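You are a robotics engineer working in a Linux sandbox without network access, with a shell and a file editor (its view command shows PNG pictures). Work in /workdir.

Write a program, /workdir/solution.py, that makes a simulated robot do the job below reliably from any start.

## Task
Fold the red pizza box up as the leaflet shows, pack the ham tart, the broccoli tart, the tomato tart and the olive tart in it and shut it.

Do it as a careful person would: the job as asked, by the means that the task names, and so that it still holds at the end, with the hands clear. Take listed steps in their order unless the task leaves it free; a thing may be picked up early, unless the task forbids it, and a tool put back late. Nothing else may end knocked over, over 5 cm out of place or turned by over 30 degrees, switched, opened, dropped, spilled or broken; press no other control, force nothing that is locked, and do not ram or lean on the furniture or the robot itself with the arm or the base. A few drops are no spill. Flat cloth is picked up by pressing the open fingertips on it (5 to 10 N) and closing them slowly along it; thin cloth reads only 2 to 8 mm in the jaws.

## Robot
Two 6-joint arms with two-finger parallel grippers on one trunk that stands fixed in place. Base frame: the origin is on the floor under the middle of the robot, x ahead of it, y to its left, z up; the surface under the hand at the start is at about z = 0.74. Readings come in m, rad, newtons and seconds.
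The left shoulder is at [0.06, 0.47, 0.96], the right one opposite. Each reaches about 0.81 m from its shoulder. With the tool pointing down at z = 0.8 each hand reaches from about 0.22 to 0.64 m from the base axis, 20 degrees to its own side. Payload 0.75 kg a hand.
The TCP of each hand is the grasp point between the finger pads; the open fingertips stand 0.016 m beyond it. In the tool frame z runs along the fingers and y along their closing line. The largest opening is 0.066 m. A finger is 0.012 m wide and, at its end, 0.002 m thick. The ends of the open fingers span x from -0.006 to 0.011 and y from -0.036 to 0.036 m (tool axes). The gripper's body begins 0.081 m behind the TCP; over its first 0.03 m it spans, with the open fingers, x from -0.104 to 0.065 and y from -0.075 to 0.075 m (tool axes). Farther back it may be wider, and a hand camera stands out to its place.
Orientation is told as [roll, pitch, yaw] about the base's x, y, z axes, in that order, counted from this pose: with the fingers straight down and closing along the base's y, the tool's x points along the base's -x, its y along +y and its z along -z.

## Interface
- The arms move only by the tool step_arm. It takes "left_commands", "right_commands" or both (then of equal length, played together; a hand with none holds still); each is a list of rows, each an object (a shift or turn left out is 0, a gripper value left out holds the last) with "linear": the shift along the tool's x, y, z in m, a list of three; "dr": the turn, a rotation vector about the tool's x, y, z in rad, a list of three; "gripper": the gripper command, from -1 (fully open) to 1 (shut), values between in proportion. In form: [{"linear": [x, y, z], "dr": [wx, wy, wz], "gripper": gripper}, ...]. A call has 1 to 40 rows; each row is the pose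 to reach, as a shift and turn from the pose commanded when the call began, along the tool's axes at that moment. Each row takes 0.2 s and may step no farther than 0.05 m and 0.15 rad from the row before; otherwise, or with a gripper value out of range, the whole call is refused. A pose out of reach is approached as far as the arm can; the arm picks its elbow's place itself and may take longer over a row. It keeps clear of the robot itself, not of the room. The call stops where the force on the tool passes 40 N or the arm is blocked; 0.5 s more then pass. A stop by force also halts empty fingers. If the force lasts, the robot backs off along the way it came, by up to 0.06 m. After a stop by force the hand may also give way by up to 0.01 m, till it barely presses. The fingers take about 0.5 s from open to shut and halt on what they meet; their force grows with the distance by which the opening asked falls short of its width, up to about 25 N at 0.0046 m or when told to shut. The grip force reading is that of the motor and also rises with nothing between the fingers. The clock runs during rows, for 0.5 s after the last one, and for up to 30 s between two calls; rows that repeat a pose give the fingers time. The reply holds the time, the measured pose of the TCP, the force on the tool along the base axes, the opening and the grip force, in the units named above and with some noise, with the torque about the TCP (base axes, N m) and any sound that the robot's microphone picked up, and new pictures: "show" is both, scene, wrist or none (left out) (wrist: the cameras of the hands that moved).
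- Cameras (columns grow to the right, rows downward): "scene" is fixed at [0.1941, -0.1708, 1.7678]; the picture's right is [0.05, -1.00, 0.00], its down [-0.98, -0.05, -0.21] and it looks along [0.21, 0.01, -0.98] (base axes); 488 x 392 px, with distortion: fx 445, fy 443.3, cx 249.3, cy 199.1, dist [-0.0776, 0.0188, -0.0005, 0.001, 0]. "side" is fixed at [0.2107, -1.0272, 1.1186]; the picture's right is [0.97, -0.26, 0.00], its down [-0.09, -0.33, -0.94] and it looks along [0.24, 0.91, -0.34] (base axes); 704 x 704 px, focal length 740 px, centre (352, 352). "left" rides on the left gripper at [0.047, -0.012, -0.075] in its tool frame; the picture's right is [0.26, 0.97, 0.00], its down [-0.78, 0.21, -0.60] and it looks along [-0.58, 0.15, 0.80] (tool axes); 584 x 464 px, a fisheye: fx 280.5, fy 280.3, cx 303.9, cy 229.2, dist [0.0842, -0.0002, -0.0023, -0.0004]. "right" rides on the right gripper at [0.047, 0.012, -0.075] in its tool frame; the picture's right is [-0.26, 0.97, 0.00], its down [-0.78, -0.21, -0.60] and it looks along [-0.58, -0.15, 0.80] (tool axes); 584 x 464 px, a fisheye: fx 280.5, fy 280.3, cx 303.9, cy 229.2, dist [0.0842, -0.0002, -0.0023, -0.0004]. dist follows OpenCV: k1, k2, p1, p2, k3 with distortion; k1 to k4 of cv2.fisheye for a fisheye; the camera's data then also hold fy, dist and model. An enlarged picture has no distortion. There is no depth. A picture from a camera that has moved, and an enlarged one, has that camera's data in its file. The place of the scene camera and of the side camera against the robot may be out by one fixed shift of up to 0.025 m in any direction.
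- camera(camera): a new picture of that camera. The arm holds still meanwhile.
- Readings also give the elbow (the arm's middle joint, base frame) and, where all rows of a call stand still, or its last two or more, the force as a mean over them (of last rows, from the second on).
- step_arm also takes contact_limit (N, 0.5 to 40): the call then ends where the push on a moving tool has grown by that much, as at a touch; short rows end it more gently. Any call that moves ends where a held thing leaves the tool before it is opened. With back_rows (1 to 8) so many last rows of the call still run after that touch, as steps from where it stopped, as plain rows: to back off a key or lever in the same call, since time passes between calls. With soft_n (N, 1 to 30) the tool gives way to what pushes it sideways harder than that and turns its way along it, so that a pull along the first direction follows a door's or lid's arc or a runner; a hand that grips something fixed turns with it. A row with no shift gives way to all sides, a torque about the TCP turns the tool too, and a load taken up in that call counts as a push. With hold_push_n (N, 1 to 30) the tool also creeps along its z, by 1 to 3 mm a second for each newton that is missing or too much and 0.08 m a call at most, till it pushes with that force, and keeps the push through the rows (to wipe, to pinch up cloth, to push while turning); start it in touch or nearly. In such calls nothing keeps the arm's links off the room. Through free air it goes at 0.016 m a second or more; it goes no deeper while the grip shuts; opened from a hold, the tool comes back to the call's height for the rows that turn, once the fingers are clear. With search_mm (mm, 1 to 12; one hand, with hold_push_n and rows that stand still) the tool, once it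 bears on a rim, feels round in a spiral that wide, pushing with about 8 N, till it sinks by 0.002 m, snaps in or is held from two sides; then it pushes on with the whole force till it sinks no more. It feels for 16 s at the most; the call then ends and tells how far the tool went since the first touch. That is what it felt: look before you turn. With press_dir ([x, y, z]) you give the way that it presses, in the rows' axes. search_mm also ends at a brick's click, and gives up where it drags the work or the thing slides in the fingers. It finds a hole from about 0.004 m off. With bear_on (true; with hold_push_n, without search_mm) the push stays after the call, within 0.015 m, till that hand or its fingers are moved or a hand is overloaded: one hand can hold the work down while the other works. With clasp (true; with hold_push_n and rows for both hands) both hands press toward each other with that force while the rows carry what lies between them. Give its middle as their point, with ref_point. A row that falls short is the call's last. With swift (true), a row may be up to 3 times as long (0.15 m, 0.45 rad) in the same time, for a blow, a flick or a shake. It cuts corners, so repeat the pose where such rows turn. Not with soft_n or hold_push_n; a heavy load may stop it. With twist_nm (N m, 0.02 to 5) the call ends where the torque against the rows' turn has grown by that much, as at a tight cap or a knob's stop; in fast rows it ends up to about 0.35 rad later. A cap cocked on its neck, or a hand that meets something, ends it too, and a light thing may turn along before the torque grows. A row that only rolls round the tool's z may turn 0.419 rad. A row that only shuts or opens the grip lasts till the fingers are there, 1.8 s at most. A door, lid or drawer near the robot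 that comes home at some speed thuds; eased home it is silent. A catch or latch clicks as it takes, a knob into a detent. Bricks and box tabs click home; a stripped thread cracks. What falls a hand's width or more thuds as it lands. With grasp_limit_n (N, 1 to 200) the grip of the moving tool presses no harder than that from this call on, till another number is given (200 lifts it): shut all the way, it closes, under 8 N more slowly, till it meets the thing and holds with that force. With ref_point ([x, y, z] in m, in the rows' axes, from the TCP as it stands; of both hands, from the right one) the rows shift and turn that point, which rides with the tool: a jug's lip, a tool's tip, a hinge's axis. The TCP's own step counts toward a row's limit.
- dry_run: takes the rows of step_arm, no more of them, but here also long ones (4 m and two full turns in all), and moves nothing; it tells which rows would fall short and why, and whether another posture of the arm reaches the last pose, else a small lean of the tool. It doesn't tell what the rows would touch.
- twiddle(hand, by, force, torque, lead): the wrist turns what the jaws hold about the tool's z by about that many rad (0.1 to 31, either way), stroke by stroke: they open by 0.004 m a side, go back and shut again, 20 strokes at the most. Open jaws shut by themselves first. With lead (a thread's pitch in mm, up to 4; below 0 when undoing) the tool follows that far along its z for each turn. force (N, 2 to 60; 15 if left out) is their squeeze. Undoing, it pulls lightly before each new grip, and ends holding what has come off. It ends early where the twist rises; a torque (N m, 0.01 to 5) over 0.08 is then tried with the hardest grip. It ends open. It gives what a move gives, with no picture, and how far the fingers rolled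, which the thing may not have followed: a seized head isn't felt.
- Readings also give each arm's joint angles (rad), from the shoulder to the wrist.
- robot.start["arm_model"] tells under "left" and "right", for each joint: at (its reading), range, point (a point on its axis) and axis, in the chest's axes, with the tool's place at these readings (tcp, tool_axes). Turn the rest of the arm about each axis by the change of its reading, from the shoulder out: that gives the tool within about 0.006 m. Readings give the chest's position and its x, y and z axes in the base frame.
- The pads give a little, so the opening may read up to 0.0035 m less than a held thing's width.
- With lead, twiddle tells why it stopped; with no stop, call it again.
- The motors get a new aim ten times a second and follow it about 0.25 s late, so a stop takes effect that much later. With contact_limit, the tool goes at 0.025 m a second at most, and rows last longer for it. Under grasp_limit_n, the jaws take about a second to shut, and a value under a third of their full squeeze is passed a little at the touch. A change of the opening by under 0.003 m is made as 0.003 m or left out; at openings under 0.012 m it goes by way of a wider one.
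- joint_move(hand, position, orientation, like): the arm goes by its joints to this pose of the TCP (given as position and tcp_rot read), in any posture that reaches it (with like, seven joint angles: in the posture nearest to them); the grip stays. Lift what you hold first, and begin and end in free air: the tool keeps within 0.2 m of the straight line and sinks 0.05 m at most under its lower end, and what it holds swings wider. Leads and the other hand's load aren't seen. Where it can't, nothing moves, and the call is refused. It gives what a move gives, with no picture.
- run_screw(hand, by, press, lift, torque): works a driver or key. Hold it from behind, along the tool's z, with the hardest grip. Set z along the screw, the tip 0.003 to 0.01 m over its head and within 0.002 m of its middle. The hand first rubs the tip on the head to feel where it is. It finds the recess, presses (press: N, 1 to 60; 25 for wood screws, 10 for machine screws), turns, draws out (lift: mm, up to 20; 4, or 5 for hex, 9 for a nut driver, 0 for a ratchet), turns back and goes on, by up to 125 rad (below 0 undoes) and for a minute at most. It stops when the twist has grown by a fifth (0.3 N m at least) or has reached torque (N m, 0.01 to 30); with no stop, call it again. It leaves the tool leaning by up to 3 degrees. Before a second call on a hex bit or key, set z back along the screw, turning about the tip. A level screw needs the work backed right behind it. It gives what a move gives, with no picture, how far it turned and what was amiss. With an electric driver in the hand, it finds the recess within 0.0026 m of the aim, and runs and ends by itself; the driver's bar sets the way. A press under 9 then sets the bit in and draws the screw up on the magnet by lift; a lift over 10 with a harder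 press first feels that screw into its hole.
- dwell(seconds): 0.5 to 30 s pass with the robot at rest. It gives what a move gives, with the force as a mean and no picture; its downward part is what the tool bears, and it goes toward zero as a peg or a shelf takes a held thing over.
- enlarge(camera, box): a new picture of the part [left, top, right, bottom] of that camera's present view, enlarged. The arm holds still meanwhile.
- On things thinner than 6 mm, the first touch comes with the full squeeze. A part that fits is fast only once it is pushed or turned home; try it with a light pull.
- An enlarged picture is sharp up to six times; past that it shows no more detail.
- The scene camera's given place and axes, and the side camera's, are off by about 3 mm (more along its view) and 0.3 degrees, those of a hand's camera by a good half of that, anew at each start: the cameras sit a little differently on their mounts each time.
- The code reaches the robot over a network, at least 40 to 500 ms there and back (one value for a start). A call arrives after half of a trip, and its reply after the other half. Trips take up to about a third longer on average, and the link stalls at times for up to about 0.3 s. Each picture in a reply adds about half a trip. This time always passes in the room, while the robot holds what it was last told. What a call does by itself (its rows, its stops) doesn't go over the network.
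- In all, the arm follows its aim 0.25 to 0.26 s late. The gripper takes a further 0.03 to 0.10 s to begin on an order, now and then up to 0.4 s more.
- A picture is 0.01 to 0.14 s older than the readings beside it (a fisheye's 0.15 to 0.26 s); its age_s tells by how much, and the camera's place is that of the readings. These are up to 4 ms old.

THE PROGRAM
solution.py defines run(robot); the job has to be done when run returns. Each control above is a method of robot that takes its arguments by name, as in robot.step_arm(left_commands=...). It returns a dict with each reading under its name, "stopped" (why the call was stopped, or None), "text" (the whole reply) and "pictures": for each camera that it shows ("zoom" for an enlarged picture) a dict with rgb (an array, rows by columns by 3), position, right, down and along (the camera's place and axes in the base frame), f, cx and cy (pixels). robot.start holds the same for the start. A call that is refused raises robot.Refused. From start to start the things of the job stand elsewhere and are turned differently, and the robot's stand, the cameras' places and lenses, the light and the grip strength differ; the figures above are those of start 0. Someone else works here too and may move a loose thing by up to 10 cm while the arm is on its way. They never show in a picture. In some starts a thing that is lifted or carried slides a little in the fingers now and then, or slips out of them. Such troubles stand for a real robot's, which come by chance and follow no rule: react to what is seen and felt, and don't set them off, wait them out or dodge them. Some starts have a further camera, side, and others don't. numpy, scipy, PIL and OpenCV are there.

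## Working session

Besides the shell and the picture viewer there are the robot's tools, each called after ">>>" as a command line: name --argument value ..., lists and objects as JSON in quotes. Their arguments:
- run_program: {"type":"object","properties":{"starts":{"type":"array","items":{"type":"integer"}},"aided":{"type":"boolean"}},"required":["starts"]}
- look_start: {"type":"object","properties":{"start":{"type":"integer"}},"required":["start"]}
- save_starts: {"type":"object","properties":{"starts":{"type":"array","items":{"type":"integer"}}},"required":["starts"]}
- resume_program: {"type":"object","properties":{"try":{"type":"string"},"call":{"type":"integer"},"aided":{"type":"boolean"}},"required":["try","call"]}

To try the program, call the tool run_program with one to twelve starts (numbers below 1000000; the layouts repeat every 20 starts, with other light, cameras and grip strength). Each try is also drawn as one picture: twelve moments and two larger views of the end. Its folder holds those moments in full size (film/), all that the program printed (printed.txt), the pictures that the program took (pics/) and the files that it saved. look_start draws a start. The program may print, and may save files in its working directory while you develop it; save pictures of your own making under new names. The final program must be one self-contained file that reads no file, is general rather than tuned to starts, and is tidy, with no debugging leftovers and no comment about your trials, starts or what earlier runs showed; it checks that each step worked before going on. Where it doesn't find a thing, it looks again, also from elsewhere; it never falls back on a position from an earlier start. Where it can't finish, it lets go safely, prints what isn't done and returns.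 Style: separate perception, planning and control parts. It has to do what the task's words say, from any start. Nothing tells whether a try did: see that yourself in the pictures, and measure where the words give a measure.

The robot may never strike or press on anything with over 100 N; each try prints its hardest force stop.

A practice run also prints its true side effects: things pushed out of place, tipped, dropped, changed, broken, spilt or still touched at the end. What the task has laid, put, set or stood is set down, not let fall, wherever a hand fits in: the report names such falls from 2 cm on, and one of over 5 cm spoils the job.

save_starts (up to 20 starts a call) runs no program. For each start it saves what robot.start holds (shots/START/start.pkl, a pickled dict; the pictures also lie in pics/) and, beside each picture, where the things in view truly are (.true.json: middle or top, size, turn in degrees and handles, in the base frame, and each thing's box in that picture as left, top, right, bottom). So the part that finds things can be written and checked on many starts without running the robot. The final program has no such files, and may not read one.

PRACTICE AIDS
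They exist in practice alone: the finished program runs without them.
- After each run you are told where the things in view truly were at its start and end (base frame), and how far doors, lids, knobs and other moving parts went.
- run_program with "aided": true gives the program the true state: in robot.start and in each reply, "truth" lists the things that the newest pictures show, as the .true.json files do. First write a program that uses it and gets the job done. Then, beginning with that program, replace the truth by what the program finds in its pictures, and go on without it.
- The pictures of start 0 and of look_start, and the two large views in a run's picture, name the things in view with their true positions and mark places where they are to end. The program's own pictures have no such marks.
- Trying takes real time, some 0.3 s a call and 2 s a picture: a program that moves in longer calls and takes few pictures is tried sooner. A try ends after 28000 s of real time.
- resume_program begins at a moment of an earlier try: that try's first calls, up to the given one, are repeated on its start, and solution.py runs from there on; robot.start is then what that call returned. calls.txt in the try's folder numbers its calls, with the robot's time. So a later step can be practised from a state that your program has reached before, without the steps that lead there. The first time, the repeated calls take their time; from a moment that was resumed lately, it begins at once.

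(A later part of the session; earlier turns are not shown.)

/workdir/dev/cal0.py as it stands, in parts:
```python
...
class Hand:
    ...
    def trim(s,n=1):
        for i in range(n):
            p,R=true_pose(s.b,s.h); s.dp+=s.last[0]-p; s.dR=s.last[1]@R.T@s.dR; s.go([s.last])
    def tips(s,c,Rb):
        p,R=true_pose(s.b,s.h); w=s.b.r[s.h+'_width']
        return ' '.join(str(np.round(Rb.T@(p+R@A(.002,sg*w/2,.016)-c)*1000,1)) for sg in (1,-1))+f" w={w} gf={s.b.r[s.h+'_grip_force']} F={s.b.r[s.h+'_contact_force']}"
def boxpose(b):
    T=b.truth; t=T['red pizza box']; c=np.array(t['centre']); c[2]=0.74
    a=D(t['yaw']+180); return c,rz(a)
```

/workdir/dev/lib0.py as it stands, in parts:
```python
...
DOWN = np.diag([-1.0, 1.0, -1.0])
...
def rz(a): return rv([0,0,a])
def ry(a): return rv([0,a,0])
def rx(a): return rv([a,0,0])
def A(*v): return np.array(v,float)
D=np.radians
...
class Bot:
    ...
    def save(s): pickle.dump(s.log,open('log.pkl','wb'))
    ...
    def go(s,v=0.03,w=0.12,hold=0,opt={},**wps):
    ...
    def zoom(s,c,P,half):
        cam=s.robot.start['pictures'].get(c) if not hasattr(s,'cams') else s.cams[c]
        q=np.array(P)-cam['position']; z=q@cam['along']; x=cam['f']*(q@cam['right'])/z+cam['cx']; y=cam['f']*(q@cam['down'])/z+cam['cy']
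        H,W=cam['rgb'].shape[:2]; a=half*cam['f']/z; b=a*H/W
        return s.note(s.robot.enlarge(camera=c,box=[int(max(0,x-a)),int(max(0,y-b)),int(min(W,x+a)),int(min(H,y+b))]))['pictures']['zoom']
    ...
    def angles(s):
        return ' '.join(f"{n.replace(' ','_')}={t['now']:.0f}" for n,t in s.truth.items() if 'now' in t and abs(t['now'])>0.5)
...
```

```bash
cd /workdir && cat > dev/e2.py <<'EOF'
def run(robot):
    b=Bot(robot); H=Hand(b,'right')
    for F,press,r0 in [(20,-8,-3.5),(25,-11,-3.5)]:
        c,Rb=boxpose(b)
        def pose(u,v,z,roll,w,wc=None):
            R=Rb@ry(-D(roll))@rz(D(-90))@DOWN
            return (c+Rb@A(u,v,z)/1000-R@A(.002,-w/2000,.016),R,(w if wc is None else wc)/1000)
        def rep(t,pic=False):
            if pic: b.zoom('side',c+Rb@A(.11,0,.025),0.06)
            print(t,H.tips(c,Rb),'|',b.truth['left side']['now'],np.round((Rb.T@(b.truth['red pizza box']['centre']-c))[0]*1000),b.r['right_ft_torque'][1])
        print('== trial',F,press,r0)
        H.go([pose(76,0,40,r0,66)]); H.go([pose(76,0,15,r0,66)],v=.01); H.trim(2)
        H.go([pose(74,0,press,r0,66)],v=.004); rep('press',True)
        H.go([pose(74,0,press,r0,65,0)],v=.002,hold=4,opt={'grasp_limit_n':11}); rep('close')
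        w=b.r['right_width']*1000
        H.go([pose(77,0,press,0,w,0)],v=.002,w=.02,hold=1); rep('r0')
        H.go([pose(77,0,press,0,w,0)],v=.002,hold=2,opt={'grasp_limit_n':F}); rep('hard')
        for i,roll in enumerate([4,8,11,14,18,22,26,30,35,40]):
            w=b.r['right_width']*1000
            H.go([pose(76,0,press,roll,w,0)],v=.004,w=.02); rep(f'roll{roll}')
            if b.r['right_width']<0.05: break
        H.go([pose(76,0,press,roll,w,66)],v=.004,w=.04,hold=3); rep('open')
        H.go([pose(76,0,15,roll,66),pose(78,0,60,roll,66)],v=.01,w=.04); rep(f'up',True)
        if b.truth['left side']['now']>5: break
    robot.dwell(seconds=20); rep('wait',True)
    b.save()
EOF
cat dev/lib0.py dev/kin0.py dev/cal0.py dev/e2.py > solution.py
```

```text
(no output)
```

>>> run_program --starts '[0]' --aided true

```text
start 0: the program ran to its end; ended at 74 s after 28 calls; force stops 0; side effects: none; picture: runs/012_start0/film.png
truly, at the start (base frame, m): red pizza box middle [0.376, -0.22, 0.741], turned -171.0 degrees; ham tart middle [0.365, 0.156, 0.758], turned 80.0 degrees; red pizza box inside top [0.376, -0.221, 0.743], turned -171.0 degrees; broccoli tart middle [0.377, 0.021, 0.759], turned 151.0 degrees; tomato tart middle [0.457, 0.164, 0.759], turned 106.0 degrees; olive tart middle [0.536, -0.019, 0.756], turned -139.0 degrees; red pizza box front wall middle [0.358, -0.103, 0.741], turned to -0.0 degrees (shut 90.0, open 0.0); red pizza box wall top middle [0.354, -0.073, 0.741], turned to -0.0 degrees (shut 90.0, open 0.0); red pizza box right front ear middle [0.247, -0.121, 0.741], turned to -0.0 degrees (shut 90.0, open 0.0); red pizza box inner wall middle [0.349, -0.044, 0.741], turned to -0.0 degrees (shut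 90.0, open 0.0); red pizza box right side middle [0.264, -0.237, 0.741], turned to 0.0 degrees (shut 90.0, open 0.0); serving slate middle [0.46, 0.085, 0.744], turned -90.0 degrees; red pizza box left front ear middle [0.47, -0.087, 0.741], turned to -0.0 degrees (shut 90.0, open 0.0); red pizza box left side middle [0.488, -0.203, 0.741], turned to 0.0 degrees (shut 90.0, open 0.0); red pizza box back wall middle [0.394, -0.337, 0.741], turned to -0.0 degrees (shut 90.0, open 0.0); red pizza box right back ear middle [0.282, -0.353, 0.741], turned to 0.0 degrees (shut 90.0, open 0.0)
truly, at the end (base frame, m): red pizza box middle [0.339, -0.231, 0.742], turned -168.0 degrees; ham tart middle [0.365, 0.156, 0.758], turned 80.0 degrees; red pizza box inside top [0.34, -0.232, 0.743], turned -168.0 degrees; broccoli tart middle [0.377, 0.021, 0.759], turned 151.0 degrees; tomato tart middle [0.457, 0.164, 0.759], turned 106.0 degrees; olive tart middle [0.536, -0.019, 0.756], turned -139.0 degrees; red pizza box left side middle [0.45, -0.208, 0.742], turned to 0.1 degrees (shut 90.0, open 0.0); red pizza box left back ear middle [0.474, -0.323, 0.742], turned to 0.2 degrees (shut 90.0, open 0.0); red pizza box left front ear middle [0.427, -0.093, 0.742], turned to 0.2 degrees (shut 90.0, open 0.0); red pizza box back wall middle [0.363, -0.346, 0.742], turned to 0.0 degrees (shut 90.0, open 0.0); red pizza box front wall middle [0.316, -0.115, 0.742], turned to 0.1 degrees (shut 90.0, open 0.0); red pizza box wall top middle [0.31, -0.085, 0.742], turned to -0.0 degrees (shut 90.0, open 0.0); red pizza box inner wall middle [0.304, -0.057, 0.742], turned to -0.0 degrees (shut 90.0, open 0.0); red pizza box left lid wing middle [0.487, -0.44, 0.742], turned to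 0.1 degrees (shut 90.0, open 0.0); red pizza box right side middle [0.228, -0.253, 0.742], turned to 0.0 degrees (shut 90.0, open 0.0); red pizza box lid middle [0.386, -0.457, 0.742], turned to -0.0 degrees (shut 90.0, open 0.0)
truly, parts that move: red pizza box front wall turns from 90 (shut) to 0 (open) degrees: -0 at the start, -0 to 0.1 on the way, 0.1 at the end; red pizza box wall top turns from 90 (shut) to 0 (open) degrees: -0 at the start, -0 to -0 on the way, -0 at the end; red pizza box right front ear turns from 90 (shut) to 0 (open) degrees: -0 at the start, -0 to -0 on the way, -0 at the end; red pizza box inner wall turns from 90 (shut) to 0 (open) degrees: -0 at the start, -0 to -0 on the way, -0 at the end; red pizza box right side turns from 90 (shut) to 0 (open) degrees: 0 at the start, 0 to 0 on the way, 0 at the end; red pizza box left front ear turns from 90 (shut) to 0 (open) degrees: -0 at the start, -0 to 0.2 on the way, 0.2 at the end; red pizza box left side turns from 90 (shut) to 0 (open) degrees: 0 at the start, 0 to 3.8 on the way, 0.1 at the end; red pizza box back wall turns from 90 (shut) to 0 (open) degrees: -0 at the start, -0 to -0 on the way, 0 at the end
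== trial 20 -8 -3.5
press [145.9  -0.1   0.6] [81.1  0.2  3.6] w=0.0648 gf=0.1 F=[-1.7, -2.0, 18.4] | 0.0 0.0 0.22
close [141.9   1.3   0.9] [84.   1.   3.7] w=0.058 gf=8.8 F=[-4.0, -3.2, 19.8] | 0.0 2.0 0.91
r0 [142.1   1.2   4.2] [84.1  1.   3.7] w=0.058 gf=9.7 F=[3.4, 1.7, 19.6] | 3.6 2.0 1.1
hard [125.4   1.8   3.8] [99.   1.9  3.4] w=0.0264 gf=4.0 F=[0.7, 0.1, 20.5] | -0.0 3.0 0.47
roll4 [105.1   1.6   3.7] [105.1   1.6   3.7] w=0.0 gf=19.6 F=[16.5, 8.5, 10.3] | -0.0 5.0 0.14
open [137.5   0.4  11. ] [73.9  1.   3.5] w=0.064 gf=0.1 F=[6.0, 1.1, 13.4] | 0.1 -14.0 0.12
up [138.1  -3.5  42.2] [72.3 -3.7 39.8] w=0.0658 gf=0.2 F=[-1.7, -0.3, -6.9] | 0.1 -17.0 -0.25
== trial 25 -11 -3.5
press [142.9  -0.    0.5] [80.2  0.3  3.7] w=0.0628 gf=0.1 F=[-5.7, -4.0, 24.0] | 0.1 0.0 -0.28
close [141.    0.4   0.7] [83.1  0.5  3.4] w=0.058 gf=9.1 F=[-0.5, -1.7, 24.6] | 0.1 1.0 1.02
r0 [141.2   0.5   4.4] [83.2  0.6  3.7] w=0.058 gf=9.2 F=[2.4, -0.4, 24.7] | 3.8 2.0 1.24
hard [109.9   3.2   3.5] [109.9   3.2   3.5] w=0.0 gf=19.3 F=[-8.6, -4.2, 22.6] | -0.0 12.0 0.29
roll4 [93.4  0.7  3.5] [93.4  0.7  3.5] w=0.0 gf=20.0 F=[16.6, 8.1, 14.2] | -0.0 -3.0 0.06
open [127.3   0.6  11.9] [63.6  1.4  3.7] w=0.0642 gf=0.0 F=[13.6, 4.5, 17.8] | 0.1 -19.0 0.27
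up [135.1  -4.2  40.9] [69.1 -4.2 38.8] w=0.066 gf=0.1 F=[-1.7, 0.0, -6.3] | 0.1 -22.0 -0.23
wait [135.1  -4.2  40.9] [69.1 -4.2 38.8] w=0.066 gf=0.1 F=[-1.7, 0.0, -6.3] | 0.1 -22.0 -0.23
```

```bash
cd /workdir && cat > dev/e2.py <<'EOF'
def run(robot):
    b=Bot(robot); H=Hand(b,'right')
    for F,press,r0,seq in [(10,-6,-3.5,[(1,0),(1,15),(1,30),(6,30),(12,30),(18,30),(25,30),(32,30),(40,30)]),(10,-6,-3.5,[(1,0),(1,-15),(1,-30),(6,-30),(12,-30),(18,-30),(25,-30),(32,-30),(40,-30)]),(7,-6,-3.5,[(2,0),(8,0),(14,0),(20,0),(30,0),(40,0)])]:
        c,Rb=boxpose(b)
        def pose(u,v,z,roll,pitch,w,wc=None):
            R=Rb@ry(-D(roll))@rx(D(pitch))@rz(D(-90))@DOWN
            lift=0.0055*abs(np.sin(D(pitch)))
            return (c+Rb@A(u,v,z)/1000+[0,0,lift]-R@A(.002,-w/2000,.016),R,(w if wc is None else wc)/1000)
        def rep(t,pic=False):
            if pic: b.zoom('side',c+Rb@A(.11,0,.025),0.06)
            print(t,H.tips(c,Rb),'|',b.truth['left side']['now'],np.round((Rb.T@(b.truth['red pizza box']['centre']-c))[0]*1000),b.r['right_ft_torque'][1])
        print('== trial',F,press,r0)
        H.go([pose(75,0,40,r0,0,66)]); H.go([pose(75,0,15,r0,0,66)],v=.01); H.trim(2)
        H.go([pose(73,0,press,r0,0,66)],v=.004); rep('press',True)
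        H.go([pose(72,0,press,r0,0,65,0)],v=.002,hold=4,opt={'grasp_limit_n':F}); rep('close')
        for i,(roll,pitch) in enumerate(seq):
            w=b.r['right_width']*1000
            H.go([pose(73,0,press,roll,pitch,w,0)],v=.004,w=.05); rep(f'roll{roll} {pitch}',roll==12)
            if b.r['right_width']<0.05: break
        H.go([pose(73,0,8,roll,pitch,w,66)],v=.004,w=.04,hold=3); rep('open')
        H.go([pose(76,0,60,roll,pitch,66)],v=.01,w=.04); rep(f'up',True)
        if b.truth['left side']['now']>5: break
    robot.dwell(seconds=20); rep('wait',True)
    b.save()
EOF
cat dev/lib0.py dev/kin0.py dev/cal0.py dev/e2.py > solution.py
```

```text
(no output)
```

>>> run_program --starts '[0]' --aided true

```text
start 0: the program ran to its end; ended at 85 s after 43 calls; force stops 0; side effects: none; picture: runs/013_start0/film.png
truly, at the start (base frame, m): red pizza box middle [0.376, -0.22, 0.741], turned -171.0 degrees; ham tart middle [0.365, 0.156, 0.758], turned 80.0 degrees; red pizza box inside top [0.376, -0.221, 0.743], turned -171.0 degrees; broccoli tart middle [0.377, 0.021, 0.759], turned 151.0 degrees; tomato tart middle [0.457, 0.164, 0.759], turned 106.0 degrees; olive tart middle [0.536, -0.019, 0.756], turned -139.0 degrees; red pizza box front wall middle [0.358, -0.103, 0.741], turned to -0.0 degrees (shut 90.0, open 0.0); red pizza box wall top middle [0.354, -0.073, 0.741], turned to -0.0 degrees (shut 90.0, open 0.0); red pizza box right front ear middle [0.247, -0.121, 0.741], turned to -0.0 degrees (shut 90.0, open 0.0); red pizza box inner wall middle [0.349, -0.044, 0.741], turned to -0.0 degrees (shut 90.0, open 0.0); red pizza box right side middle [0.264, -0.237, 0.741], turned to 0.0 degrees (shut 90.0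, open 0.0); serving slate middle [0.46, 0.085, 0.744], turned -90.0 degrees; red pizza box left front ear middle [0.47, -0.087, 0.741], turned to -0.0 degrees (shut 90.0, open 0.0); red pizza box left side middle [0.488, -0.203, 0.741], turned to 0.0 degrees (shut 90.0, open 0.0); red pizza box back wall middle [0.394, -0.337, 0.741], turned to -0.0 degrees (shut 90.0, open 0.0); red pizza box right back ear middle [0.282, -0.353, 0.741], turned to 0.0 degrees (shut 90.0, open 0.0)
truly, at the end (base frame, m): red pizza box middle [0.339, -0.231, 0.742], turned -167.0 degrees; ham tart middle [0.365, 0.156, 0.758], turned 80.0 degrees; red pizza box inside top [0.34, -0.233, 0.743], turned -167.0 degrees; broccoli tart middle [0.377, 0.021, 0.759], turned 151.0 degrees; tomato tart middle [0.457, 0.164, 0.759], turned 106.0 degrees; olive tart middle [0.536, -0.019, 0.756], turned -139.0 degrees; red pizza box left side middle [0.45, -0.205, 0.742], turned to 0.3 degrees (shut 90.0, open 0.0); red pizza box left back ear middle [0.476, -0.32, 0.742], turned to 0.1 degrees (shut 90.0, open 0.0); red pizza box left front ear middle [0.423, -0.091, 0.742], turned to 0.0 degrees (shut 90.0, open 0.0); red pizza box back wall middle [0.366, -0.346, 0.741], turned to -0.0 degrees (shut 90.0, open 0.0); red pizza box front wall middle [0.312, -0.116, 0.742], turned to 0.0 degrees (shut 90.0, open 0.0); red pizza box wall top middle [0.306, -0.087, 0.742], turned to -0.0 degrees (shut 90.0, open 0.0); red pizza box inner wall middle [0.299, -0.058, 0.742], turned to -0.0 degrees (shut 90.0, open 0.0); red pizza box right side middle [0.229, -0.257, 0.742], turned to 0.0 degrees (shut 90.0, open 0.0); red pizza box left lid wing middle [0.493, -0.436, 0.742], turned to 0.0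 degrees (shut 90.0, open 0.0); red pizza box right back ear middle [0.256, -0.371, 0.742], turned to 0.0 degrees (shut 90.0, open 0.0)
truly, parts that move: red pizza box front wall turns from 90 (shut) to 0 (open) degrees: -0 at the start, -0 to -0 on the way, 0 at the end; red pizza box wall top turns from 90 (shut) to 0 (open) degrees: -0 at the start, -0 to -0 on the way, -0 at the end; red pizza box right front ear turns from 90 (shut) to 0 (open) degrees: -0 at the start, -0 to -0 on the way, 0 at the end; red pizza box inner wall turns from 90 (shut) to 0 (open) degrees: -0 at the start, -0 to -0 on the way, -0 at the end; red pizza box right side turns from 90 (shut) to 0 (open) degrees: 0 at the start, 0 to 0 on the way, 0 at the end; red pizza box left front ear turns from 90 (shut) to 0 (open) degrees: -0 at the start, -0 to -0 on the way, 0 at the end; red pizza box left side turns from 90 (shut) to 0 (open) degrees: 0 at the start, 0 to 8.4 on the way, 0.3 at the end; red pizza box back wall turns from 90 (shut) to 0 (open) degrees: -0 at the start, -0 to -0 on the way, -0 at the end
== trial 10 -6 -3.5
press [141.3  -0.2   0.7] [77.6  0.5  4.2] w=0.0638 gf=0.1 F=[-12.8, -7.8, 18.8] | 0.0 0.0 -0.09
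close [140.4   0.3   0.9] [82.5  0.7  3.7] w=0.058 gf=9.4 F=[3.1, 0.8, 18.5] | 0.0 1.0 0.89
roll1 0 [140.1  -0.1   5.6] [82.3  0.2  3.4] w=0.0578 gf=9.0 F=[9.0, 2.5, 16.7] | 5.5 1.0 0.91
roll1 15 [139.8  -0.3   6.6] [84.2  0.4  4.3] w=0.0556 gf=9.0 F=[9.1, 1.2, 14.2] | 5.4 1.0 0.87
roll1 30 [123.8   0.3   6.2] [91.4  0.5  5.2] w=0.0324 gf=2.5 F=[-4.1, -1.8, 12.6] | -0.0 -1.0 -0.01
open [137.8  -1.3   6.7] [72.6 -0.5  5.6] w=0.0652 gf=0.2 F=[10.5, 4.4, -1.0] | 0.1 -10.0 -0.14
up [134.6  -2.2  41.5] [68.8 -2.2 42.6] w=0.0658 gf=0.2 F=[-1.6, 0.8, -5.9] | 0.1 -11.0 -0.24
== trial 10 -6 -3.5
press [142.5   1.1   0.7] [78.4  1.4  3.9] w=0.0642 gf=0.1 F=[-1.6, -1.9, 15.5] | 0.1 0.0 -0.06
close [140.2   1.6   1.1] [80.6  1.4  3.6] w=0.0596 gf=9.3 F=[6.1, 3.4, 18.0] | 0.2 1.0 0.89
roll1 0 [139.9   1.6   5.5] [80.3  1.5  3.7] w=0.0596 gf=9.3 F=[10.0, 3.1, 16.2] | 5.2 1.0 0.84
roll1 -15 [139.7   1.9   8.1] [80.4  1.9  5.2] w=0.0594 gf=8.3 F=[-5.4, -6.6, 13.2] | 6.0 1.0 0.28
roll1 -30 [137.1   2.8   9.6] [83.2  2.1  7.2] w=0.054 gf=8.4 F=[0.1, -2.1, 12.0] | 4.6 -2.0 0.37
roll6 -30 [135.5   2.7  13.3] [84.3  2.   6.9] w=0.0516 gf=9.7 F=[13.1, 10.7, 12.1] | 8.4 -2.0 0.64
roll12 -30 [127.    2.7  17.1] [84.   2.1  7. ] w=0.0442 gf=0.1 F=[4.1, 4.4, 10.6] | 0.1 -2.0 0.32
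open [134.    1.5  21. ] [70.5  0.8  6.9] w=0.065 gf=0.1 F=[10.7, 7.6, 1.8] | 0.0 -17.0 -0.05
up [133.3  -2.2  53.4] [68.5 -3.2 41.8] w=0.0658 gf=0.1 F=[-1.7, -0.1, -6.1] | 0.0 -22.0 -0.14
== trial 7 -6 -3.5
press [140.2  -0.9   0.4] [76.5 -0.6  3.9] w=0.0638 gf=0.1 F=[-2.1, -2.4, 19.3] | 0.0 0.0 -0.15
close [139.8  -0.7   0.8] [80.3 -0.5  3.6] w=0.0596 gf=4.9 F=[3.7, 0.2, 16.6] | 0.0 0.0 0.67
roll2 0 [139.6  -0.7   6.2] [80.2 -0.6  3.7] w=0.0594 gf=4.0 F=[8.1, 2.4, 17.1] | 5.9 0.0 0.93
roll8 0 [127.9  -0.6  10.3] [80.8 -0.6  3.6] w=0.0476 gf=3.3 F=[-1.4, -2.1, 22.5] | 0.3 1.0 0.85
open [135.4  -1.1  12.3] [70.8 -1.   3.6] w=0.0652 gf=0.0 F=[4.2, 3.5, 0.8] | 0.3 -4.0 -0.19
up [130.6  -3.6  46.5] [65.3 -4.1 40.5] w=0.0656 gf=0.1 F=[-1.2, -0.7, -6.9] | 0.3 -5.0 -0.23
wait [130.6  -3.6  46.5] [65.3 -4.1 40.5] w=0.0656 gf=0.1 F=[-1.2, -0.7, -6.9] | 0.3 -5.0 -0.23
```

```bash
cd /workdir
cat > dev/e2.py <<'EOF'
def run(robot):
    b=Bot(robot); H=Hand(b,'right'); name='left back ear'
    for F,press,r0,seq in [(10,-6,-3,[2,8,14,20,26]),(10,-6,-3,[8,20,30,40,48])]:
        c,Rb=boxpose(b)
        def pose(v,z,roll,w,wc=None):
            R=Rb@rx(-D(roll))@DOWN
            return (c+Rb@A(108,v,z)/1000-R@A(.002,w/2000,.016),R,(w if wc is None else wc)/1000)
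        def rep(t,pic=False):
            if pic: b.zoom('side',c+Rb@A(.11,-.1,.025),0.08)
            print(t,H.tips(c,Rb),'|',b.angles(),np.round((Rb.T@(b.truth['red pizza box']['centre']-c))[1]*1000),b.r['right_ft_torque'][0])
        print('== trial',F,press,r0)
        H.go([pose(-84,60,r0,66)]); H.go([pose(-85,25,r0,66)],v=.01); H.trim(2)
        H.go([pose(-84,press,r0,66)],v=.004); rep('press',True)
        H.go([pose(-82,press,r0,65,0)],v=.002,hold=4,opt={'grasp_limit_n':F}); rep('close')
        for i,roll in enumerate(seq):
            w=b.r['right_width']*1000
            H.go([pose(-82,press,roll,w,0)],v=.004,w=.05); rep(f'roll{roll}',roll==20)
            if b.r['right_width']<0.05: break
        H.go([pose(-82,press,roll,w,66)],v=.004,w=.04,hold=3); rep('open')
        H.go([pose(-88,8,roll,66),pose(-100,70,roll,66)],v=.01,w=.04); rep(f'up',True)
    robot.dwell(seconds=20); rep('wait',True)
    b.save()
EOF
cat dev/lib0.py dev/kin0.py dev/cal0.py dev/e2.py > solution.py
```

```text
(no output)
```

>>> run_program --starts '[0]' --aided true

```text
start 0: the program ran to its end; ended at 70 s after 34 calls; force stops 0; side effects: quiche box left side is still touched; picture: runs/014_start0/film.png
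truly, at the start (base frame, m): red pizza box middle [0.376, -0.22, 0.741], turned -171.0 degrees; ham tart middle [0.365, 0.156, 0.758], turned 80.0 degrees; red pizza box inside top [0.376, -0.221, 0.743], turned -171.0 degrees; broccoli tart middle [0.377, 0.021, 0.759], turned 151.0 degrees; tomato tart middle [0.457, 0.164, 0.759], turned 106.0 degrees; olive tart middle [0.536, -0.019, 0.756], turned -139.0 degrees; red pizza box front wall middle [0.358, -0.103, 0.741], turned to -0.0 degrees (shut 90.0, open 0.0); red pizza box wall top middle [0.354, -0.073, 0.741], turned to -0.0 degrees (shut 90.0, open 0.0); red pizza box right front ear middle [0.247, -0.121, 0.741], turned to -0.0 degrees (shut 90.0, open 0.0); red pizza box inner wall middle [0.349, -0.044, 0.741], turned to -0.0 degrees (shut 90.0, open 0.0); red pizza box right side middle [0.264, -0.237, 0.741], turned to 0.0 degrees (shut 90.0, open 0.0); serving slate middle [0.46, 0.085, 0.744], turned -90.0 degrees; red pizza box left front ear middle [0.47, -0.087, 0.741], turned to -0.0 degrees (shut 90.0, open 0.0); red pizza box left side middle [0.488, -0.203, 0.741], turned to 0.0 degrees (shut 90.0, open 0.0); red pizza box back wall middle [0.394, -0.337, 0.741], turned to -0.0 degrees (shut 90.0, open 0.0); red pizza box right back ear middle [0.282, -0.353, 0.741], turned to 0.0 degrees (shut 90.0, open 0.0)
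truly, at the end (base frame, m): red pizza box middle [0.369, -0.238, 0.798], turned -171.0 degrees; ham tart middle [0.365, 0.156, 0.758], turned 80.0 degrees; red pizza box inside top [0.37, -0.24, 0.8], turned -171.0 degrees; broccoli tart middle [0.377, 0.021, 0.759], turned 151.0 degrees; tomato tart middle [0.457, 0.164, 0.759], turned 106.0 degrees; olive tart middle [0.536, -0.019, 0.756], turned -139.0 degrees; red pizza box left back ear middle [0.499, -0.336, 0.795], turned to 23.2 degrees (shut 90.0, open 0.0); red pizza box left side middle [0.481, -0.221, 0.8], turned to -1.8 degrees (shut 90.0, open 0.0); red pizza box back wall middle [0.387, -0.354, 0.781], turned to -0.8 degrees (shut 90.0, open 0.0); red pizza box left lid wing middle [0.506, -0.452, 0.766], turned to 0.0 degrees (shut 90.0, open 0.0); red pizza box lid middle [0.404, -0.464, 0.764], turned to -0.0 degrees (shut 90.0, open 0.0); red pizza box left front ear middle [0.463, -0.106, 0.817], turned to 0.0 degrees (shut 90.0, open 0.0); red pizza box right back ear middle [0.275, -0.37, 0.779], turned to 0.0 degrees (shut 90.0, open 0.0); box leaflet middle [0.731, -0.282, 0.873], turned -83.0 degrees; red pizza box front wall middle [0.351, -0.123, 0.815], turned to 0.0 degrees (shut 90.0, open 0.0); red pizza box right side middle [0.257, -0.255, 0.795], turned to 0.0 degrees (shut 90.0, open 0.0)
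truly, parts that move: red pizza box front wall turns from 90 (shut) to 0 (open) degrees: -0 at the start, -0 to -0 on the way, 0 at the end; red pizza box wall top turns from 90 (shut) to 0 (open) degrees: -0 at the start, -0 to -0 on the way, -0 at the end; red pizza box right front ear turns from 90 (shut) to 0 (open) degrees: -0 at the start, -0 to -0 on the way, -0 at the end; red pizza box inner wall turns from 90 (shut) to 0 (open) degrees: -0 at the start, -0 to -0 on the way, -0 at the end; red pizza box right side turns from 90 (shut) to 0 (open) degrees: 0 at the start, 0 to 0 on the way, 0 at the end; red pizza box left front ear turns from 90 (shut) to 0 (open) degrees: -0 at the start, -0 to -0 on the way, 0 at the end; red pizza box left side turns from 90 (shut) to 0 (open) degrees: 0 at the start, -1.8 to 0 on the way, -1.8 at the end; red pizza box back wall turns from 90 (shut) to 0 (open) degrees: -0 at the start, -0.8 to 0.1 on the way, -0.8 at the end
== trial 10 -6 -3
press [109.4 -85.8   4. ] [ 108.6 -151.7    0.5] w=0.066 gf=0.0 F=[-8.6, -2.7, 22.3] |  0.0 -0.79
close [109.7 -93.3   3.4] [ 108.8 -150.1    0.6] w=0.0568 gf=9.6 F=[-13.2, -7.2, 22.0] |  -1.0 -0.47
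roll2 [111.3 -92.1   3.6] [ 110.8 -148.9    5.6] w=0.0568 gf=9.3 F=[-15.8, -11.9, 19.5] | left_back_ear=5 -1.0 0.64
roll8 [111.2 -91.5   3.9] [ 110.8 -147.7   11.8] w=0.0568 gf=9.4 F=[-13.3, -11.1, 19.9] | left_back_ear=11 -0.0 0.65
roll14 [111.4 -90.8   4.3] [ 111.  -145.9   18.1] w=0.0568 gf=8.4 F=[-13.6, -10.1, 19.3] | left_back_ear=17 -0.0 0.66
roll20 [111.4 -90.5   4.6] [ 110.9 -143.5   23.9] w=0.0564 gf=7.7 F=[-12.1, -10.0, 17.9] | left_back_ear=23 -0.0 0.58
roll26 [111.7 -90.1   4.7] [ 111.2 -140.8   29.5] w=0.0564 gf=9.0 F=[-11.3, -9.1, 19.1] | left_back_ear=29 -0.0 0.56
open [112.1 -89.1   4.1] [ 111.7 -145.9   32.7] w=0.0636 gf=0.1 F=[-13.0, -11.6, 19.3] | left_back_ear=8 -0.0 0.51
up [ 102.1 -103.1   50.1] [ 103.2 -161.9   79.9] w=0.066 gf=0.1 F=[10.4, 5.4, -4.9] | left_back_ear=8 -2.0 0.08
== trial 10 -6 -3
press [109.8 -85.2   4.5] [ 108.9 -151.1    0.8] w=0.066 gf=0.0 F=[-10.1, -4.4, 20.0] | left_back_ear=8 0.0 -0.73
close [110.6 -94.5   3.7] [ 109.9 -149.8    0.8] w=0.0554 gf=8.2 F=[-16.5, -9.5, 18.6] | left_back_ear=3 -2.0 -0.12
roll8 [112.7 -91.7   4.6] [ 112.5 -145.9   12.2] w=0.0548 gf=10.0 F=[-12.0, -12.3, 18.4] | left_back_ear=14 -1.0 0.6
roll20 [112.8 -90.4   5.1] [ 112.7 -141.9   23.8] w=0.0548 gf=9.4 F=[-11.2, -10.3, 16.3] | left_back_ear=26 -0.0 0.54
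roll30 [112.9 -89.4   5.8] [ 112.6 -136.7   33. ] w=0.0546 gf=9.7 F=[-11.1, -10.9, 17.5] | left_back_ear=36 -0.0 0.47
roll40 [113.1 -88.3   6.2] [ 112.6 -130.1   41.4] w=0.0546 gf=9.2 F=[-11.9, -11.9, 17.8] | left_back_ear=46 -0.0 0.37
roll48 [113.  -87.2   6.3] [ 112.5 -123.7   46.9] w=0.0546 gf=9.6 F=[-11.9, -12.0, 17.3] | left_back_ear=54 -0.0 0.35
open [112.9 -85.2   3.9] [ 112.6 -126.5   51. ] w=0.0626 gf=0.0 F=[-6.3, -7.2, 18.8] | left_back_ear=23 -0.0 0.05
up [ 103.3 -100.3   50.2] [ 104.6 -143.8   99.2] w=0.0656 gf=0.1 F=[11.5, 10.1, -7.1] | left_side=-2 back_wall=-1 left_back_ear=23 -15.0 0.23
wait [ 103.3 -100.3   50.2] [ 104.6 -143.8   99.2] w=0.0656 gf=0.1 F=[11.5, 10.1, -7.1] | left_side=-2 back_wall=-1 left_back_ear=23 -15.0 0.23
```

```bash
cd /workdir && ls -la . dev runs runs/014_start0 runs/014_start0/film
```

```text
.:
total 48
drwxr-xr-x  8 agent agent 4096 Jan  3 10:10 .
drwxr-xr-x 22 root  root  4096 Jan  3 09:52 ..
drwxr-xr-x  2 agent agent 4096 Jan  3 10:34 dev
drwxr-xr-x  2 agent agent 4096 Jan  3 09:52 pics
drwxr-xr-x 15 agent agent 4096 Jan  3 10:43 runs
drwxr-xr-x 22 agent agent 4096 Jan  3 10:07 shots
-rw-r--r--  1 agent agent 8236 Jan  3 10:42 solution.py
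drwxr-xr-x  3 agent agent 4096 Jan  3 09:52 start0
drwxr-xr-x  2 agent agent 4096 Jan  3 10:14 tmp

dev:
total 36
drwxr-xr-x 2 agent agent 4096 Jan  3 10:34 .
drwxr-xr-x 8 agent agent 4096 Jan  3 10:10 ..
-rw-r--r-- 1 agent agent 1292 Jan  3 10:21 cal0.py
-rw-r--r-- 1 agent agent  927 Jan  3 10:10 e1.py
-rw-r--r-- 1 agent agent 1283 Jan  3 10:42 e2.py
-rw-r--r-- 1 agent agent 1954 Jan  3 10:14 kin0.py
-rw-r--r-- 1 agent agent 3707 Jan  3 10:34 lib0.py
-rw-r--r-- 1 agent agent  577 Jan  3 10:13 mont.py
-rw-r--r-- 1 agent agent 3681 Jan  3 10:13 vis0.py

runs:
total 60
drwxr-xr-x 15 agent agent 4096 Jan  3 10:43 .
drwxr-xr-x  8 agent agent 4096 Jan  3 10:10 ..
drwxr-xr-x  4 agent agent 4096 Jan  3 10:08 002_start0
drwxr-xr-x  4 agent agent 4096 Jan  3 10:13 003_start0
drwxr-xr-x  4 agent agent 4096 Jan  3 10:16 004_start0
drwxr-xr-x  4 agent agent 4096 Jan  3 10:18 005_start0
drwxr-xr-x  4 agent agent 4096 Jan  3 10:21 006_start0
drwxr-xr-x  4 agent agent 4096 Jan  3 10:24 007_start0
drwxr-xr-x  4 agent agent 4096 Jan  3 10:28 008_start0
drwxr-xr-x  4 agent agent 4096 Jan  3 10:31 009_start0
drwxr-xr-x  4 agent agent 4096 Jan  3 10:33 010_start0
drwxr-xr-x  4 agent agent 4096 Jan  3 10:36 011_start0
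drwxr-xr-x  4 agent agent 4096 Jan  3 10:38 012_start0
drwxr-xr-x  4 agent agent 4096 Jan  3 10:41 013_start0
drwxr-xr-x  4 agent agent 4096 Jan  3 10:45 014_start0

runs/014_start0:
total 1380
drwxr-xr-x  4 agent agent    4096 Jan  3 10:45 .
drwxr-xr-x 15 agent agent    4096 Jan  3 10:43 ..
-rw-r--r--  1 agent agent     621 Jan  1  1970 calls.txt
drwxr-xr-x  2 agent agent    4096 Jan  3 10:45 film
-rw-r--r--  1 agent agent 1213481 Jan  1  1970 film.png
-rw-r--r--  1 agent agent  159552 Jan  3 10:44 log.pkl
drwxr-xr-x  2 agent agent    4096 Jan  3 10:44 pics
-rw-r--r--  1 agent agent    2267 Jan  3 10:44 printed.txt
-rw-r--r--  1 agent agent    8236 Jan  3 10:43 solution.py

runs/014_start0/film:
total 2492
drwxr-xr-x 2 agent agent   4096 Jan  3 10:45 .
drwxr-xr-x 4 agent agent   4096 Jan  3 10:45 ..
-rw-r--r-- 1 agent agent 219287 Jan  1  1970 00_0s.png
-rw-r--r-- 1 agent agent 207252 Jan  1  1970 01_6s.png
-rw-r--r-- 1 agent agent 206731 Jan  1  1970 02_12s.png
-rw-r--r-- 1 agent agent 205680 Jan  1  1970 03_17s.png
-rw-r--r-- 1 agent agent 206855 Jan  1  1970 04_23s.png
-rw-r--r-- 1 agent agent 207370 Jan  1  1970 05_30s.png
-rw-r--r-- 1 agent agent 207370 Jan  1  1970 06_30s.png
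-rw-r--r-- 1 agent agent 206543 Jan  1  1970 07_37s.png
-rw-r--r-- 1 agent agent 207077 Jan  1  1970 08_42s.png
-rw-r--r-- 1 agent agent 209238 Jan  1  1970 09_48s.png
-rw-r--r-- 1 agent agent 209129 Jan  1  1970 10_70s.png
-rw-r--r-- 1 agent agent 221683 Jan  1  1970 11_70s.png
```

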